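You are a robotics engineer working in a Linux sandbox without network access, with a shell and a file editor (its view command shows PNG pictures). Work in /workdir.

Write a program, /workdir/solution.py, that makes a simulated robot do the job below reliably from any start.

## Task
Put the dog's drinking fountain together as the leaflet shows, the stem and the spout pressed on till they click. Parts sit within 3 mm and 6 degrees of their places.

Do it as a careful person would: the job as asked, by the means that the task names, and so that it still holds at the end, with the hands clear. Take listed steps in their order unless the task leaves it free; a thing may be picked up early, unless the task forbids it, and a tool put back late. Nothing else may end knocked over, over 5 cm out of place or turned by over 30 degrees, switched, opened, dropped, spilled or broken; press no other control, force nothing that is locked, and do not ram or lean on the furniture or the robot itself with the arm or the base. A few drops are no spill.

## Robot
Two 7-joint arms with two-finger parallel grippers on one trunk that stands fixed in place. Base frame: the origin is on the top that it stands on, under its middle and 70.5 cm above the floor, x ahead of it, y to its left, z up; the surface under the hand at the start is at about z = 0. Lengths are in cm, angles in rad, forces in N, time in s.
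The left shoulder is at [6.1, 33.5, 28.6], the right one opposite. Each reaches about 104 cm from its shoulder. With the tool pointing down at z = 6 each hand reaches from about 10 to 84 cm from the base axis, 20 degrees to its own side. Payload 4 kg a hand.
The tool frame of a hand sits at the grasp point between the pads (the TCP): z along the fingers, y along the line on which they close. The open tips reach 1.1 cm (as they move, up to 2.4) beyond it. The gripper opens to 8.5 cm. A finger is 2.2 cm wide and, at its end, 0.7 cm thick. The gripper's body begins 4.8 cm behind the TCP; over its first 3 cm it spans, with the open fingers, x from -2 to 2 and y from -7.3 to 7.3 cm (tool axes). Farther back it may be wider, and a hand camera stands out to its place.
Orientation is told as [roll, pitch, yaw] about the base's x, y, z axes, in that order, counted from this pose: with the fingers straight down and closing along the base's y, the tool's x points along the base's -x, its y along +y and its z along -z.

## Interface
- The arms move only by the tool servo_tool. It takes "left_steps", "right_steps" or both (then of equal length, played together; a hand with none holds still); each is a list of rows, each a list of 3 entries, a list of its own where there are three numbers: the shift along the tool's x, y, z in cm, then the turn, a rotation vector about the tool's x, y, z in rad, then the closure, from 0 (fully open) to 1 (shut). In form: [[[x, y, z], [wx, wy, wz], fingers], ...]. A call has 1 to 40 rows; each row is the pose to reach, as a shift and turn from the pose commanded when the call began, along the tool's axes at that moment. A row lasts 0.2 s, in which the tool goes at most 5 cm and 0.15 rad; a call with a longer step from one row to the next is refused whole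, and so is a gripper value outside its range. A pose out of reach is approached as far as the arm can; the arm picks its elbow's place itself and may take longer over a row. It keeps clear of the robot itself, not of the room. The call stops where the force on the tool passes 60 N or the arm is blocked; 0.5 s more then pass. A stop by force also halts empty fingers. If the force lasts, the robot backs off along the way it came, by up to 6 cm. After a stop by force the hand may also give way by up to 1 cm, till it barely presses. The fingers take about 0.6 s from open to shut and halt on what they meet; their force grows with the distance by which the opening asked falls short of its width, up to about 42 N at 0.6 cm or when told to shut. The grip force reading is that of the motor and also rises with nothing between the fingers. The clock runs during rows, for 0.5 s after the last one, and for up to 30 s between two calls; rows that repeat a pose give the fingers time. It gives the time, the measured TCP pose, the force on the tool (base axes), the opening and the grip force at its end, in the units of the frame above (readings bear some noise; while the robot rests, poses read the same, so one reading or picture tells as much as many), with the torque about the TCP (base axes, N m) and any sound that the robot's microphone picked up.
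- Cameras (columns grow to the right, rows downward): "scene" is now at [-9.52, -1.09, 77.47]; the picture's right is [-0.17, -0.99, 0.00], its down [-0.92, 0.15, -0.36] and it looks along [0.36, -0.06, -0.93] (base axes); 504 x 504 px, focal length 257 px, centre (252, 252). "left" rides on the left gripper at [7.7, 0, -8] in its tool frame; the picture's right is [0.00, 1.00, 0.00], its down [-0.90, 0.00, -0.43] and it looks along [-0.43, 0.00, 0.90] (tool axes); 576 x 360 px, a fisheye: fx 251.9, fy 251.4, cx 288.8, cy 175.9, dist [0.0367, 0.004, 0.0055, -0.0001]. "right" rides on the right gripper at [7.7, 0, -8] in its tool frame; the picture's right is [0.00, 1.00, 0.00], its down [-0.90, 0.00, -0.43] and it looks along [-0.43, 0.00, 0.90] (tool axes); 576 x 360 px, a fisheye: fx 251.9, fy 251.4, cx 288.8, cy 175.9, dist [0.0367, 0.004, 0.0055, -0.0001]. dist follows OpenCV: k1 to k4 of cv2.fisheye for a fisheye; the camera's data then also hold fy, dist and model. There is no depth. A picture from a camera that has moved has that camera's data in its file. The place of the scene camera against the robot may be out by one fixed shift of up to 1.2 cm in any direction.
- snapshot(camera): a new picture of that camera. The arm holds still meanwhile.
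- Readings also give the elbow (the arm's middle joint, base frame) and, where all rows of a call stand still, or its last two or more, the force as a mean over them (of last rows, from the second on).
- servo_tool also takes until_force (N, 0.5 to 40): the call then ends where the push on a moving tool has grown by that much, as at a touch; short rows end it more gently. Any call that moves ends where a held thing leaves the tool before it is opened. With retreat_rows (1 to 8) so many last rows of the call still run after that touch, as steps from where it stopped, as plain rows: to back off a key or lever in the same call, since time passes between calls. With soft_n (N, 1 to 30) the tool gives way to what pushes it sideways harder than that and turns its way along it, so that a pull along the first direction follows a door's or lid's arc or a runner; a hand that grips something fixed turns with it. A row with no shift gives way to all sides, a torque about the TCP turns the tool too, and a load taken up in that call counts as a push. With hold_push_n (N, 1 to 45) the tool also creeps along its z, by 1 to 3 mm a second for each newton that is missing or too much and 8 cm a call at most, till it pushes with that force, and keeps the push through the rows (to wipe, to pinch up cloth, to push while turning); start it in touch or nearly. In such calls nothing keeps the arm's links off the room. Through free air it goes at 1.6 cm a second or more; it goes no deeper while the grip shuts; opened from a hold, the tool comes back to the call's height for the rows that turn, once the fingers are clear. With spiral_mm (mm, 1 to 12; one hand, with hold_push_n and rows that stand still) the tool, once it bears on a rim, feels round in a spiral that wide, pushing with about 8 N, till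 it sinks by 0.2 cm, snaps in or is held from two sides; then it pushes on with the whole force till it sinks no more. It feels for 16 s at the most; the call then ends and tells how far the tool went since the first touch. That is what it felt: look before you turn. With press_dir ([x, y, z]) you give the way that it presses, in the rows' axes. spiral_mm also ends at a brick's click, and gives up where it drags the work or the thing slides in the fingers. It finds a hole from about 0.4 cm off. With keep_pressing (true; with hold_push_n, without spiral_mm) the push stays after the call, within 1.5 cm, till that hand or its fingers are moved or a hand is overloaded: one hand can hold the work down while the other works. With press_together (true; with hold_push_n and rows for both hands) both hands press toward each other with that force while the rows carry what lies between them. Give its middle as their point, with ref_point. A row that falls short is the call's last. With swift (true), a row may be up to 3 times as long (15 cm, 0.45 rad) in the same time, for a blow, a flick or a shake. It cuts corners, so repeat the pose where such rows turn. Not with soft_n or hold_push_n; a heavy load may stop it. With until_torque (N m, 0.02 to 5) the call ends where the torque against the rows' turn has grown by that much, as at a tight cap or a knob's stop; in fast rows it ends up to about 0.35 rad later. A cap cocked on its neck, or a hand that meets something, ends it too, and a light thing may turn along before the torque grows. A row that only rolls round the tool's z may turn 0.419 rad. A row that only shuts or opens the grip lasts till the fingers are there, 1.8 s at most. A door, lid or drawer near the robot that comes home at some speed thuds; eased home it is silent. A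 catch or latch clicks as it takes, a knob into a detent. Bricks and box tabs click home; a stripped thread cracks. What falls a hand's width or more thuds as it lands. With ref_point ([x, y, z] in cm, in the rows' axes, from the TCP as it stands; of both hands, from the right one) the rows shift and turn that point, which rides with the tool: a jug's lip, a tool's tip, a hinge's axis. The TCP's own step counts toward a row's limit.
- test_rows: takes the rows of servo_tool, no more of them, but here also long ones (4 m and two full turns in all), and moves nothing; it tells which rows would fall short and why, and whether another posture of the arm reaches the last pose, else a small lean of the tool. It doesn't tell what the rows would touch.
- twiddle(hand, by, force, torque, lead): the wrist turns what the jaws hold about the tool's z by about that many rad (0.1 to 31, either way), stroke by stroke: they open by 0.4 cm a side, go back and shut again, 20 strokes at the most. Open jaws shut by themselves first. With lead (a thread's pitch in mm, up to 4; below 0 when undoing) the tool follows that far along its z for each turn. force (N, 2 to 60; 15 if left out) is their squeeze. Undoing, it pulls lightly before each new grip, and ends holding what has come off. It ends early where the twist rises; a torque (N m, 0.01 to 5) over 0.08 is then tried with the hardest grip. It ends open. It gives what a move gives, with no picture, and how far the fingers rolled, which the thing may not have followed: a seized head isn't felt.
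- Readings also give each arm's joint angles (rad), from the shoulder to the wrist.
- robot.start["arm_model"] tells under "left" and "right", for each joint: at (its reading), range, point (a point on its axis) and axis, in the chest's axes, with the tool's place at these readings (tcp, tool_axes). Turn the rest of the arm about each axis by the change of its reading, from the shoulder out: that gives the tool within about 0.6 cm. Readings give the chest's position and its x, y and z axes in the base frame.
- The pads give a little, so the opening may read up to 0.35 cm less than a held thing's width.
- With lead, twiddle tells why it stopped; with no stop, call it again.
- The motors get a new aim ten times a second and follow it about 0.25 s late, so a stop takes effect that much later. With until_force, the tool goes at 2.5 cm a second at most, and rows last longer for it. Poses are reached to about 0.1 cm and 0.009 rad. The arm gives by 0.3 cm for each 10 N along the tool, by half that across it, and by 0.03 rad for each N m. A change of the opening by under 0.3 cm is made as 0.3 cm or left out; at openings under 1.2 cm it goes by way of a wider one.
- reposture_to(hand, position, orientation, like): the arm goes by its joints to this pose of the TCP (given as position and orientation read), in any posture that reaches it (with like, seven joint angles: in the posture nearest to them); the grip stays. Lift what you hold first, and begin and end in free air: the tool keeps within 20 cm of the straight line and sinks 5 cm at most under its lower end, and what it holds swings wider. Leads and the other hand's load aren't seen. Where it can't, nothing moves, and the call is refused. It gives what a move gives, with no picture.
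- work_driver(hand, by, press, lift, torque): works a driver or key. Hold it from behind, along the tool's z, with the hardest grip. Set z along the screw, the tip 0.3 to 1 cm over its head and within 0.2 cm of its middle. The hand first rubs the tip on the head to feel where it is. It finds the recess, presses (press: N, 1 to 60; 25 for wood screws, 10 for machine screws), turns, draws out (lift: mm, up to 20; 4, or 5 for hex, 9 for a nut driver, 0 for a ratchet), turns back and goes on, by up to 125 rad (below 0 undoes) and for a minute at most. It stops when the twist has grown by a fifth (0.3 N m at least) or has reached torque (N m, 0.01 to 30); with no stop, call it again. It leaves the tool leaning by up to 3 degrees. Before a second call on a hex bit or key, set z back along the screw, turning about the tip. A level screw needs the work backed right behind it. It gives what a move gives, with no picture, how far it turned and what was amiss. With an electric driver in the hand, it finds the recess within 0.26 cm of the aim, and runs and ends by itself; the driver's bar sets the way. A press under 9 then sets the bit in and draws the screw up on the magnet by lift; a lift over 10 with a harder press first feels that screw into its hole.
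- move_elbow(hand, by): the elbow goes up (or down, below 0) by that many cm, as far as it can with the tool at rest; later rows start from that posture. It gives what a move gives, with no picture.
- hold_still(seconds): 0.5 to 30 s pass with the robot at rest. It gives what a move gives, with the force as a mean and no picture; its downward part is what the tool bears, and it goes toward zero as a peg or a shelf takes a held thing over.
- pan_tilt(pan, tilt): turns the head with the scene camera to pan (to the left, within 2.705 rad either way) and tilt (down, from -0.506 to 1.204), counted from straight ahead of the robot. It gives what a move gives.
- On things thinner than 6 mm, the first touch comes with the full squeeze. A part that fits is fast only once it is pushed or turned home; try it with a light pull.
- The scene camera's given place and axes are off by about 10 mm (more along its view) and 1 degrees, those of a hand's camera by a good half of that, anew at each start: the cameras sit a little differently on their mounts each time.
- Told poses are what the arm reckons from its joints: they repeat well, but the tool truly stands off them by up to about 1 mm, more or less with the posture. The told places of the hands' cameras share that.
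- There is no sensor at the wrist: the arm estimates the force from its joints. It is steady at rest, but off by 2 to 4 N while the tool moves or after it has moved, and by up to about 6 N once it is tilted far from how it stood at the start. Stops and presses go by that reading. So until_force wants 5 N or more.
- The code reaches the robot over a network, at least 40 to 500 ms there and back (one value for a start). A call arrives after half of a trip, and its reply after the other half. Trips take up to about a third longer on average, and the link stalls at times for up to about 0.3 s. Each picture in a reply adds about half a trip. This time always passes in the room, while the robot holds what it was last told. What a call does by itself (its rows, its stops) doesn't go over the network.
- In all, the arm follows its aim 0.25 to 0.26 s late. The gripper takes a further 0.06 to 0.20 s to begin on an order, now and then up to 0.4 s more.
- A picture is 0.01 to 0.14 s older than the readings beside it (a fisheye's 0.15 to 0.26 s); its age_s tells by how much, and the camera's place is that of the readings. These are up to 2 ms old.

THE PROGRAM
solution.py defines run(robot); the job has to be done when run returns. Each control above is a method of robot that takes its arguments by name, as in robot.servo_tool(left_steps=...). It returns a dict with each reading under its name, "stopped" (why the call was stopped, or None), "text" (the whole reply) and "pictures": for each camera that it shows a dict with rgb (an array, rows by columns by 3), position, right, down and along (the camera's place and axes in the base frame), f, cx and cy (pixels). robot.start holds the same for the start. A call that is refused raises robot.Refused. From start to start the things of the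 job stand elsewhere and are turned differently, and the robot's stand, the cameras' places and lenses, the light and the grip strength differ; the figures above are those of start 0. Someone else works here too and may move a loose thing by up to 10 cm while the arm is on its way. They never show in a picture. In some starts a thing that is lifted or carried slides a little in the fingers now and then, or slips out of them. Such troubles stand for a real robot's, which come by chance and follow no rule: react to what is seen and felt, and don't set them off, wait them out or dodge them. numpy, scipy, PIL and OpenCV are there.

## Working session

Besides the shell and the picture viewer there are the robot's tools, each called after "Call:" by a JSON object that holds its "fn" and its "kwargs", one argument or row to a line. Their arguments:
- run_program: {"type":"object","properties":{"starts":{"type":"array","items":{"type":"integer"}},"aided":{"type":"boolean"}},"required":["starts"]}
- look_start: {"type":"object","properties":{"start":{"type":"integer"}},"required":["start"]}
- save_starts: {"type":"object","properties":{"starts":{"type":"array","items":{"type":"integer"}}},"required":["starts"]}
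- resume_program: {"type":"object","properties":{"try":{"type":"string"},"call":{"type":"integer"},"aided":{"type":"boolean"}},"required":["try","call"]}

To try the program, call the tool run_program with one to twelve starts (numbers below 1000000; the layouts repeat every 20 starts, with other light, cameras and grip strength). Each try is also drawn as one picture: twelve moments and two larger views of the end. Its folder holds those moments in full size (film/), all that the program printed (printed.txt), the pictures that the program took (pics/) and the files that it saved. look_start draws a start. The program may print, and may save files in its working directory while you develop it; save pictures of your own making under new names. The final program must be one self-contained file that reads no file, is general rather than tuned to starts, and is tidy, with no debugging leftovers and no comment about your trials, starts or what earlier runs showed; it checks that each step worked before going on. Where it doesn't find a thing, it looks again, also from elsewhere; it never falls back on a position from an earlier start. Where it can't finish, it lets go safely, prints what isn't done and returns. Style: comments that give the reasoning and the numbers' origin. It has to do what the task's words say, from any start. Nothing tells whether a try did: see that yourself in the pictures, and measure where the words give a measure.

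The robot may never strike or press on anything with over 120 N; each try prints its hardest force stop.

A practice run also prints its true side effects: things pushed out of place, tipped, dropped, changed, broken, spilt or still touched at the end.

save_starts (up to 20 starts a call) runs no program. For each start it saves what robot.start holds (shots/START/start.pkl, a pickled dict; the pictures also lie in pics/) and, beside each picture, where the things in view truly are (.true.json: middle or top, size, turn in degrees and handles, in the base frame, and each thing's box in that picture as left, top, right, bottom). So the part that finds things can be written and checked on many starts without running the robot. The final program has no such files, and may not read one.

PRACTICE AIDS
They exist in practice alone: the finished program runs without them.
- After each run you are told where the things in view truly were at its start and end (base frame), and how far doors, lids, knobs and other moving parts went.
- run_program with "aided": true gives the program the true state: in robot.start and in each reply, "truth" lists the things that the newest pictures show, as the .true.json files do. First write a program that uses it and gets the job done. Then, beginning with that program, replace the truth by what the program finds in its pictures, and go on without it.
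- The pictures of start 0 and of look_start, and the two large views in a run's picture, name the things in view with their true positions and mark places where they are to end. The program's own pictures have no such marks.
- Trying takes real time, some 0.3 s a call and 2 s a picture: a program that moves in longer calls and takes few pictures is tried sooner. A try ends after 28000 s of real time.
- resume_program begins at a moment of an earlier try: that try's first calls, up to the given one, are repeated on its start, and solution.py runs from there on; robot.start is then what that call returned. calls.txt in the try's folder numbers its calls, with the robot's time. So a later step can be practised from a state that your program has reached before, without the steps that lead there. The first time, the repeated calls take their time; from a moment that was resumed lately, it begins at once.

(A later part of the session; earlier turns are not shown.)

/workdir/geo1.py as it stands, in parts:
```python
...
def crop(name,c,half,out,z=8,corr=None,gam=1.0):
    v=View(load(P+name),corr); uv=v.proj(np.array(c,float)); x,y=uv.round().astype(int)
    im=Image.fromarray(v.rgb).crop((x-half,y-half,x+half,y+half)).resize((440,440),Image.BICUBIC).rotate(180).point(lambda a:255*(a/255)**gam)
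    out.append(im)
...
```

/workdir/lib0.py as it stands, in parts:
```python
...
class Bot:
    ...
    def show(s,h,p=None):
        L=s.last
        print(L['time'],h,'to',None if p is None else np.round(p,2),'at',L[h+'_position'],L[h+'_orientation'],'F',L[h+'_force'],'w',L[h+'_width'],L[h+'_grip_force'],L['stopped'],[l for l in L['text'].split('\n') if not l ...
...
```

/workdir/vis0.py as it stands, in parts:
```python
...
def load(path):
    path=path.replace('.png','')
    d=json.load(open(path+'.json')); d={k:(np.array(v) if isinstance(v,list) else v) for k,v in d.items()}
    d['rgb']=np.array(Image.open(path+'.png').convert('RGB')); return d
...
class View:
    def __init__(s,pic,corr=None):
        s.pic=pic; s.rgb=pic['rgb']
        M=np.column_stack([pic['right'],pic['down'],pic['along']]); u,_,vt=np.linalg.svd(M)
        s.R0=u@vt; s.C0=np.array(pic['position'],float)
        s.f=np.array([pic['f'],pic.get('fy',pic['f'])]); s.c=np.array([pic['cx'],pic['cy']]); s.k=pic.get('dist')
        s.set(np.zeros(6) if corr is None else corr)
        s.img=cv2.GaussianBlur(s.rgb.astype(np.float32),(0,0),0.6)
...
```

View /workdir/v/a.png

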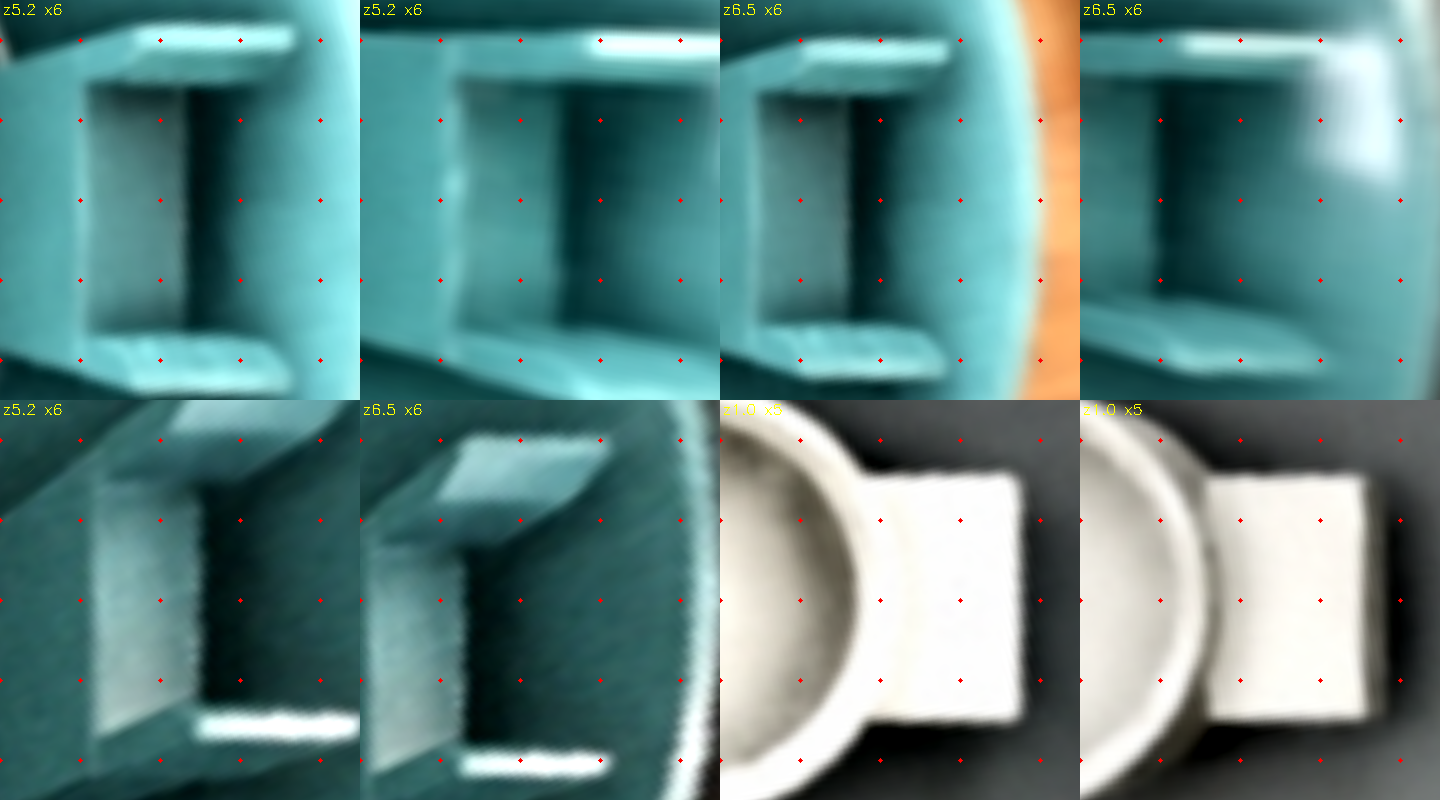

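```bash
cd /workdir; mkdir -p src; cat > src/a_geometry.py <<'EOF'
# ---------------------------------------------------------------- poses

UP = np.array([0.0, 0.0, 1.0])
FINGERS_DOWN = np.diag([-1.0, 1.0, -1.0])


def pose(position, axes=None):
    """A 4x4 pose."""
    T = np.eye(4)
    T[:3, 3] = position
    if axes is not None:
        T[:3, :3] = axes
    return T


def apply(T, points):
    return points @ T[:3, :3].T + T[:3, 3]


def turn(vector):
    return Rotation.from_rotvec(vector).as_matrix()


def standing(xy, z, yaw=0.0):
    """The pose of an upright part whose foot is at height z."""
    return pose([xy[0], xy[1], z], turn(yaw * UP))


def nudged(T, x):
    """T shifted by x[:3] and turned by x[3:] about its own origin, both in the outer axes."""
    return pose(T[:3, 3] + x[:3], turn(x[3:6]) @ T[:3, :3])


def tool_axes(yaw, lean=0.0):
    """Fingers down, the wrist leaning by `lean` toward the direction `yaw`, away from the camera."""
    return turn(yaw * UP) @ turn([0.0, lean, 0.0]) @ FINGERS_DOWN


def yaw_of(T):
    return np.arctan2(T[1, 0], T[0, 0])


def tilt_of(T):
    return np.arccos(np.clip(T[2, 2], -1, 1))


def wrap(angle, period=2 * np.pi):
    return (angle + period / 2) % period - period / 2


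def heading(yaw):
    return np.array([np.cos(yaw), np.sin(yaw), 0.0])


def apart(a, b):
    """The level distance between two poses."""
    return np.linalg.norm(a[:2, 3] - b[:2, 3])


def tip_reach(opening):
    """How far the fingertips stand beyond the TCP: 1.1 cm open, 2.4 cm shut, on a 5.7 cm link."""
    return 1.1 + 0.96 * (np.sqrt(5.7 ** 2 - (opening / 2 - 0.55) ** 2) - 4.32)


# ---------------------------------------------------------------- shapes

# A cue weighs red, green and blue so that it is higher inside an edge than outside it.
# ANY takes a colour step of either sign: bare steel and shading have no fixed one.
LIGHT, DARK = (0.5, 0.0, 0.5), (-0.33, -0.33, -0.33)
BLUE, TEAL, ANY = (0.0, -1.5, 1.5), (-1.0, 1.0, 0.0), (0.0, 0.0, 0.0)


class Shape:
    """A part's edges and solids, in cm from the middle of its foot, z along its axis.

    tubes: (x, inner radius, outer radius, z from, z to), the solids that hide what is behind them
    boxes: (low corner, high corner), likewise
    rims:  (x, radius, z, +1 for a top or -1 for a bottom, cue), used where they are the outline
    marks: (x, radius, z, +1 or -1, cue), circles on a face, used wherever that face shows
    walls: (radius, z from, z to, cue), the two straight sides of a cylinder's outline
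    lines: (from, to, outward, cue), straight edges
    """

    def __init__(self, tubes=(), boxes=(), rims=(), marks=(), walls=(), lines=()):
        self.tubes, self.boxes, self.walls = tubes, boxes, walls
        self.circles = [(True, *c) for c in rims] + [(False, *c) for c in marks]
        self.lines = lines

    def edges(self, eye):
        """Rows of point, tangent, outward direction and cue, for a camera at `eye`."""
        rows = []

        def add(*columns):
            rows.append(np.hstack(np.broadcast_arrays(*map(np.atleast_2d, columns))))

        for outline, x, radius, z, face, cue in self.circles:
            angle = np.linspace(0, 2 * np.pi, int(20 + 14 * radius), endpoint=False)
            radial = np.column_stack([np.cos(angle), np.sin(angle), 0 * angle])
            points = radial * radius + [x, 0, z]
            face_shows = face * (eye[2] - z) > 0
            wall_shows = ((eye - points) * radial).sum(1) > 0
            keep = wall_shows != face_shows if outline else np.full(len(angle), face_shows)
            add(points[keep], np.cross(UP, radial[keep]), radial[keep] + outline * face * UP, cue)
        for radius, z0, z1, cue in self.walls:
            away = np.hypot(eye[0], eye[1])
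            if away > 1.5 * radius:
                for side in (-1, 1):
                    radial = heading(np.arctan2(eye[1], eye[0]) + side * np.arccos(radius / away))
                    heights = np.arange(z0 + 0.15, z1, 0.3)[:, None]
                    add(radial * radius + heights * UP, UP, radial, cue)
        for a, b, outward, cue in self.lines:
            a, b = np.array(a, float), np.array(b, float)
            count = max(3, int(np.linalg.norm(b - a) / 0.25))
            add(a + (b - a) * ((np.arange(count) + 0.5) / count)[:, None], b - a, outward, cue)
        return np.vstack(rows)

    def hides(self, points, eye, grow):
        """Which points have a solid, grown by `grow`, between them and the eye."""
        way = eye - points
        way = np.where(abs(way) < 1e-9, 1e-9, way)
        hidden = np.zeros(len(points), bool)
        for x, inner, outer, z0, z1 in self.tubes:
            ends = np.sort((np.array([z0 - grow, z1 + grow]) - points[:, 2:]) / way[:, 2:], axis=1)
            ends = np.clip(ends, 0, 1)
            flat, step = points[:, :2] - [x, 0], way[:, :2]
            closest = np.clip(-(flat * step).sum(1) / (step * step).sum(1), ends[:, 0], ends[:, 1])
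            radii = [np.linalg.norm(flat + step * t[:, None], axis=1) for t in (closest, *ends.T)]
            hidden |= ((ends[:, 0] < ends[:, 1]) & (radii[0] < outer + grow)
                       & (np.maximum(radii[1], radii[2]) > inner - grow))
        for low, high in self.boxes:
            a, b = (np.array(low) - grow - points) / way, (np.array(high) + grow - points) / way
            hidden |= np.maximum(np.minimum(a, b).max(1), 0) < np.minimum(np.maximum(a, b).min(1), 1)
        return hidden


def mirrored(lines):
    """The straight edges of one quarter, repeated in all four."""
    flips = [np.array([x, y, 1]) for x in (1, -1) for y in (1, -1)]
    return [(a * f, b * f, outward * f, cue) for a, b, outward, cue in lines for f in flips]


# All sizes were measured on the parts, by fitting circles to hand-camera pictures from many sides.
BASIN = Shape(
    tubes=[(0, 9.45, 9.75, 0, 6.9)],
    rims=[(0, 10.03, 6.92, 1, TEAL)],
    marks=[(0, 10.03, 6.92, 1, ANY)][:0])
SEAT = Shape(marks=[(0, 2.59, 1.38, 1, LIGHT)])
LEDGES = Shape(lines=mirrored([
    ((7.1, 0, 5.2), (7.1, 1.5, 5.2), (-1, 0, 0), ANY),
    ((8.4, 0, 5.2), (8.4, 1.5, 5.2), (1, 0, 0), LIGHT),
    ((7.2, 2.1, 6.55), (8.8, 2.1, 6.55), (0, 1, 1), LIGHT),
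    ((7.2, 1.6, 5.2), (8.3, 1.6, 5.2), (0, 1, 0), ANY),
    ((7.1, 2.1, 2.0), (7.1, 2.1, 6.3), (0, 1, 0), ANY)]))
PUMP = Shape(
    tubes=[(0, 0, 2.0, 0, 3.2), (0, 0, 0.53, 3.2, 4.6)],
    rims=[(0, 2.0, 3.2, 1, DARK), (0, 2.0, 0.05, -1, DARK)],
    marks=[(0, 0.53, 4.52, 1, ANY)],
    walls=[(2.0, 0, 3.2, DARK)])
SLEEVE = Shape(
    tubes=[(0, 2.1, 2.9, 0, 2.4)],
    rims=[(0, 2.88, 2.37, 1, BLUE), (0, 2.88, 0.05, -1, BLUE)],
    marks=[(0, 2.09, 2.24, 1, DARK)],
    walls=[(2.9, 0, 2.4, BLUE)])
STEM = Shape(
    tubes=[(0, 0, 0.92, 0, 8.4), (0, 0, 1.15, 0, 0.6)],
    rims=[(0, 0.92, 8.38, 1, LIGHT), (0, 1.16, 0.1, -1, LIGHT)],
    marks=[(0, 0.59, 8.48, 1, DARK)],
    walls=[(0.92, 1.0, 8.2, LIGHT)])
CUP_X = 4.2
HOLDER = Shape(
    tubes=[(0, 0.99, 1.57, 0, 3.0)] + [(x, 0, 2.6, 0, 1.3) for x in (CUP_X, -CUP_X)],
    boxes=[((-8.6, -1.5, 0), (-6.5, 1.5, 0.8)), ((6.5, -1.5, 0), (8.6, 1.5, 0.8))],
    rims=[(x, 2.61, z, face, LIGHT) for x in (CUP_X, -CUP_X) for z, face in ((1.32, 1), (0.04, -1))],
    marks=[(0, 0.99, 2.96, 1, DARK), (0, 1.58, 2.96, 1, LIGHT)],
    lines=mirrored([((6.7, 1.5, 0.8), (8.5, 1.5, 0.8), (0, 1, 0), LIGHT),
                    ((8.6, 0, 0.8), (8.6, 1.4, 0.8), (1, 0, 0), LIGHT)]))
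FILTER = Shape(
    tubes=[(0, 0, 2.1, 0, 2.2)],
    rims=[(0, 2.1, 2.1, 1, DARK), (0, 2.1, 0.1, -1, DARK)],
    marks=[(0, r + d, 2.25, 1, cue) for r in (0.85, 1.68) for d, cue in ((0.07, LIGHT), (-0.07, DARK))],
    walls=[(2.1, 0, 2.2, DARK)])
DISH = Shape(
    tubes=[(0, 0.97, 1.6, 0, 2.6), (0, 1.6, 6.0, 0, 0.3), (0, 6.0, 7.4, 0.6, 1.1)],
    marks=[(0, 0.97, 2.58, 1, DARK), (0, 1.6, 2.56, 1, ANY), (0, 5.96, 0.29, 1, ANY), (0, 7.5, 1.2, 1, ANY)])
SPOUT = Shape(
    tubes=[(0, 0, 1.5, 0, 1.6), (0, 0, 2.2, 1.6, 2.35)],
    rims=[(0, 2.19, 2.32, 1, BLUE), (0, 2.2, 1.62, -1, BLUE), (0, 1.52, 0.1, -1, BLUE)],
    marks=[(0, 0.27, 3.1, 1, DARK)])


def gripper(opening):
    """The hand in the tool frame: boxes for pads, links and palm, and the pads' light side strips."""
    y, tip = opening / 2, tip_reach(opening)
    top, end = tip - 3.78, tip - 0.35
    boxes, lines = [((-2.2, -4, -12), (2.2, 4, -5))], []
    for s in (1, -1):
        for x, y0, y1, z0, z1 in ((1.1, y, y + 1.4, tip - 4.1, tip - 0.3), (2.0, 0.6 * y, 7.5, -12, tip - 4.1)):
            boxes.append(((-x, min(s * y0, s * y1), z0), (x, max(s * y0, s * y1), z1)))
        near, far = s * (y + 0.125), s * (y + 0.645)
        lines += [((1.1, near, top + 0.1), (1.1, near, end - 0.2), (0, -s, 0), LIGHT),
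                  ((1.1, far, top + 0.1), (1.1, far, end - 1.4), (0, s, 0), LIGHT),
                  ((1.1, near + s * 0.1, top), (1.1, far - s * 0.1, top), (0, 0, -1), LIGHT),
                  ((1.1, near + s * 0.1, end), (1.1, far - s * 0.1, end), (0, 0, 1), ANY)]
    return Shape(boxes=boxes), Shape(lines=lines)
EOF
cat > src/b_vision.py <<'EOF'
# ---------------------------------------------------------------- seeing

# The hand camera's told place in the tool frame; its true place is `mount`, found at each start.
TOLD_MOUNT = pose([7.7, 0.0, -8.0], np.array([[0, -0.9024, -0.431], [1, 0, 0], [0, -0.431, 0.9024]]))
EDGE_STEP = 0.035   # a colour step of this share of the brightness counts as an edge; grain gives a third of it


class View:
    """One picture of a hand's fisheye camera."""

    def __init__(self, picture, mount, opening):
        axes = np.column_stack([picture["right"], picture["down"], picture["along"]])
        told = pose(picture["position"], Rotation.from_matrix(axes).as_matrix())
        self.tool = told @ np.linalg.inv(TOLD_MOUNT)
        self.mount = mount
        self.hand, self.strips = gripper(opening)
        self.focal = np.array([picture["f"], picture["fy"]])
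        self.centre = np.array([picture["cx"], picture["cy"]])
        self.lens = np.array([*picture["dist"][::-1], 1.0])
        self.rgb = np.asarray(picture["rgb"], np.float32)
        self.sharp = cv2.GaussianBlur(self.rgb, (0, 0), 0.6)
        self.soft = cv2.GaussianBlur(self.rgb, (0, 0), 1.2)

    @property
    def camera(self):
        return self.tool @ self.mount

    def pixels(self, points):
        """Pixels of points that are given in the camera's frame."""
        off_axis = np.hypot(points[..., 0], points[..., 1]) + 1e-9
        angle = np.arctan2(off_axis, points[..., 2])
        scale = angle * np.polyval(self.lens, angle * angle) / off_axis
        return points[..., :2] * scale[..., None] * self.focal + self.centre

    def project(self, points):
        return self.pixels(apply(np.linalg.inv(self.camera), points))

    def covers(self, pixels):
        """Inside the frame and the lens's circle of light (290 px), with room for an edge search."""
        size = np.array(self.rgb.shape[1::-1])
        return (((pixels > 5) & (pixels < size - 6)).all(-1)
                & (np.linalg.norm(pixels - self.centre, axis=-1) < 275))

    def in_sight(self, points, others=()):
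        """Which points (base frame) are in the picture and not behind the hand or the others."""
        seen = self.covers(self.project(points))
        for shape, T in ((self.hand, self.tool), *others):
            inverse = np.linalg.inv(T)
            seen &= ~shape.hides(apply(inverse, points), apply(inverse, self.camera[:3, 3]), 0.1)
        return seen

    def edges(self, shape, T, others=()):
        """The edge rows of a shape at pose T that should show."""
        eye = apply(np.linalg.inv(T), self.camera[:3, 3])
        rows = shape.edges(eye)
        if shape is self.strips:
            return rows
        return rows[~shape.hides(rows[:, :3], eye, -0.12) & self.in_sight(apply(T, rows[:, :3]), others)]

    def trace(self, rows, poses):
        """Pixels and outward normals of edge rows, for one pose or a stack of poses."""
        M = np.linalg.inv(self.camera) @ poses
        turned = [rows[:, i:i + 3] @ np.swapaxes(M[..., :3, :3], -1, -2) for i in (0, 3, 6)]
        points = turned[0] + M[..., None, :3, 3]
        pixels = self.pixels(points)
        along, outward = (self.pixels(points + 0.01 * d) - pixels for d in turned[1:])
        normal = along[..., ::-1] * [1, -1] / (np.linalg.norm(along, axis=-1, keepdims=True) + 1e-12)
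        return pixels, normal * np.sign((normal * outward).sum(-1, keepdims=True))

    @staticmethod
    def sample(image, pixels):
        return cv2.remap(image, pixels.astype(np.float32), None, cv2.INTER_LINEAR, borderMode=cv2.BORDER_REPLICATE)

    def contrast(self, image, pixels, normals, cues):
        """The step of the cue across each pixel, as a share of the brightness there."""
        inner, outer = self.sample(image, pixels - normals), self.sample(image, pixels + normals)
        step = inner - outer
        step = np.where(cues.any(-1), (step * cues).sum(-1), 0.58 * np.linalg.norm(step, axis=-1))
        return step, step / ((inner + outer).mean(-1) / 2 + 40)

    def snap_to_edges(self, rows, T, window):
        """The strongest fitting edge within `window` px of each row: its pixel, the normal, and if there is one."""
        pixels, normals = self.trace(rows, T)
        offsets = np.arange(-window - 0.5, window + 0.6, 0.5)
        track = pixels[:, None] + normals[:, None] * offsets[:, None]
        step, share = self.contrast(self.sharp, track, normals[:, None], rows[:, None, 9:])
        before, here, after = step[:, :-2], step[:, 1:-1], step[:, 2:]
        peak = (here >= before) & (here > after) & (share[:, 1:-1] > EDGE_STEP)
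        best = np.argmax(peak * here * np.exp(-(offsets[1:-1] / window) ** 2), axis=1)
        at = np.arange(len(rows)), best
        fraction = 0.5 * (before[at] - after[at]) / np.minimum(before[at] - 2 * here[at] + after[at], -1e-6)
        offset = offsets[1:-1][best] + 0.5 * np.clip(fraction, -1, 1)
        return pixels + normals * offset[:, None], normals, peak[at]

    def best_of(self, shape, poses, others=()):
        """Of a stack of nearby poses, the one whose edges lie best on the picture's, and its score."""
        rows = self.edges(shape, poses[len(poses) // 2], others)
        if len(rows) < 12:
            return poses[0], 0.0
        _, share = self.contrast(self.soft, *self.trace(rows, poses), rows[:, 9:])
        scores = np.tanh(share / (3 * EDGE_STEP)).mean(1)
        return poses[np.argmax(scores)], scores.max()

    def support(self, shape, T, others=()):
        """The share of a shape's showing edge points that have an edge within a pixel or so."""
        rows = self.edges(shape, T, others)
        return self.snap_to_edges(rows, T, 1.0)[2].mean() if len(rows) >= 12 else 0.0


def adjust(sightings, spread, windows=(4, 3, 2, 1.5)):
    """Robust least squares on edges, from x = 0 with the prior standard deviations `spread`.

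    sightings(x) lists (view, shape, pose, others); it may also set the views' mounts from x.
    """
    spread = np.asarray(spread, float)
    x, free = np.zeros(len(spread)), np.flatnonzero(spread)
    for window in windows:
        matches = []
        for view, shape, T, others in sightings(x):
            rows = view.edges(shape, T, others)
            if len(rows):
                pixels, normals, found = view.snap_to_edges(rows, T, window)
                matches.append((rows[found, :3], pixels[found], normals[found]))
            else:
                matches.append((np.zeros((0, 3)), np.zeros((0, 2)), np.zeros((0, 2))))

        def misfit(y):
            return np.concatenate([((view.project(apply(T, points)) - pixels) * normals).sum(1)
                                   for (view, _, T, _), (points, pixels, normals) in zip(sightings(y), matches)])

        for _ in range(3):
            error = misfit(x)
            slopes = np.column_stack([(misfit(x + 1e-4 * np.eye(len(x))[i]) - error) / 1e-4 for i in free])
            # Neighbouring edge points err alike, so each counts as if it were good to 1 px only.
            weights = 1 / (1 + (error / (0.3 * window)) ** 2)
            prior = 1 / spread[free] ** 2
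            x[free] -= np.linalg.solve(slopes.T @ (slopes * weights[:, None]) + np.diag(prior),
                                       slopes.T @ (weights * error) + prior * x[free])
    return x


def grid(T, first, second, reach, step):
    """Poses on a square grid round T, along two directions."""
    count = int(np.ceil(reach / step))
    a, b = np.mgrid[-count:count + 1, -count:count + 1].reshape(2, -1, 1) * step
    poses = np.tile(T, (len(a), 1, 1))
    poses[:, :3, 3] += a * first + b * second
    return poses


def fit(view, shape, guess, spread, reach=0.0, turns=(0.0,), others=()):
    """A shape's pose near `guess` and its support: a level search within `reach`, then least squares."""
    if reach:
        step = np.linalg.norm(guess[:3, 3] - view.camera[:3, 3]) / 100   # 2.5 px
        guess = max((view.best_of(shape, grid(nudged(guess, [0, 0, 0, 0, 0, t]), *np.eye(3)[:2], reach, step), others)
                     for t in turns), key=lambda found: found[1])[0]
    T = nudged(guess, adjust(lambda x: [(view, shape, nudged(guess, x), others)], spread))
    return T, view.support(shape, T, others)


def blobs(view, cue, radius, z, region, count):
    """Places on the level z where a patch of about this radius stands out by the cue, strongest first."""
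    step = 0.25
    x, y = np.mgrid[region[0]:region[1]:step, region[2]:region[3]:step]
    points = np.stack([x, y, np.full_like(x, z)], -1)
    seen = view.in_sight(points.reshape(-1, 3)).reshape(x.shape).astype(np.float32)
    colours = view.sample(view.soft, view.project(points))
    value = (colours @ np.array(cue)).astype(np.float32) * seen
    inner, outer = (cv2.GaussianBlur(value, (0, 0), s) / (cv2.GaussianBlur(seen, (0, 0), s) + 1e-3)
                    for s in (0.6 * radius / step, 1.5 * radius / step))
    score = (inner - outer) * seen
    peaks = np.argwhere((ndimage.maximum_filter(score, int(radius / step) * 2 + 1) == score) & (score > 1))
    peaks = sorted(map(tuple, peaks), key=lambda at: -score[at])[:count]
    return [points[at][:2] for at in peaks]
EOF
cat > src/head.py <<'EOF'
import cv2
import numpy as np
from scipy import ndimage
from scipy.spatial.transform import Rotation

EOF
cat > dev.py <<'EOF'
import json,pickle,glob,sys,time
from PIL import Image
exec(open('/workdir/src/head.py').read()+open('/workdir/src/a_geometry.py').read()+open('/workdir/src/b_vision.py').read())
np.set_printoptions(precision=3,suppress=True,linewidth=170)
from vis0 import load
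def overlay(v,items,z=3,crop=None):
    im=cv2.resize(v.rgb.astype(np.uint8),None,fx=z,fy=z,interpolation=cv2.INTER_CUBIC); U=[]
    for shape,T,others in items:
        rows=v.edges(shape,T,others)
        if not len(rows): continue
        px,n=v.trace(rows,T); ok=v.snap_to_edges(rows,T,1.0)[2]; U.append(px)
        for u,o in zip(px,ok): cv2.circle(im,(int((u[0]+.5)*z),int((u[1]+.5)*z)),1,(0,255,0) if o else (255,0,0),-1)
    if crop and U:
        U=np.vstack(U); c=((U.min(0)+U.max(0))/2*z).astype(int); h=int((U.max(0)-U.min(0)).max()*z*0.6)+10
        return Image.fromarray(im).crop((c[0]-h,c[1]-h,c[0]+h,c[1]+h)).resize((crop,crop),Image.LANCZOS)
    return Image.fromarray(im)
def sheet(ims,cols,out='/workdir/v/a.png'):
    w=max(i.width for i in ims);h=max(i.height for i in ims); W=Image.new('RGB',(w*cols,h*((len(ims)+cols-1)//cols)))
    for k,i in enumerate(ims): W.paste(i,((k%cols)*w,(k//cols)*h))
    W.save(out)
EOF
cat > t2.py <<'EOF'
from dev import *
def mount_of(x): return TOLD_MOUNT@pose(x[:3],turn(x[3:6]))
def strips_fit(v):
    # coarse: shift the camera sideways and along
    best=[]
    for dz in (-0.8,-0.4,0,0.4,0.8):
        T,s=v.best_of(v.strips,grid(nudged(v.tool,np.r_[v.camera[:3,2]*dz,0,0,0]),v.camera[:3,0],v.camera[:3,1],1.2,0.08)); best.append((s,T))
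    s,T=max(best,key=lambda b:b[0])
    m0=np.linalg.inv(T)@v.camera
    def sight(x):
        v.mount=m0@pose(x[:3],turn(x[3:6])); return [(v,v.strips,v.tool,())]
    x=adjust(sight,[.5,.5,.5,.007,.007,.007]); sight(x)
    D=np.linalg.inv(TOLD_MOUNT)@v.mount
    return s,v.support(v.strips,v.tool),D[:3,3],Rotation.from_matrix(D[:3,:3]).as_rotvec()
if __name__=='__main__':
  A=[]
  for s in range(20):
    d=pickle.load(open(f'shots/{s}/start.pkl','rb'))
    for h in ('left','right'):
        v=View(d['pictures'][h],TOLD_MOUNT,d[h+'_width']); t=time.time(); r=strips_fit(v); A.append(np.r_[r[0],r[1],r[2],r[3]])
        if s<2: print(s,h,*r,round(time.time()-t,2))
  A=np.array(A); print(A.mean(0),A.std(0),A.min(0),A.max(0),sep='\n')
EOF
python3 t2.py
```

```text
0 left 0.9011783088344819 1.0 [ 0.172  0.13  -0.199] [-0.003  0.002  0.005] 0.11
0 right 0.9843844439091722 1.0 [-0.196  0.189  0.131] [-0.    -0.002 -0.007] 0.09
1 left 0.9517310287412519 1.0 [-0.216  0.2    0.067] [-0.     0.001 -0.002] 0.09
1 right 0.9554939263727766 1.0 [ 0.613 -0.05  -0.546] [0.001 0.001 0.002] 0.08
[ 0.924  0.972  0.06   0.076  0.132  0.     0.001 -0.   ]
[0.082 0.094 0.436 0.359 0.628 0.002 0.002 0.004]
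[ 0.642  0.48  -1.041 -0.826 -1.134 -0.004 -0.003 -0.007]
[0.993 1.    1.125 0.886 1.132 0.004 0.005 0.008]
```

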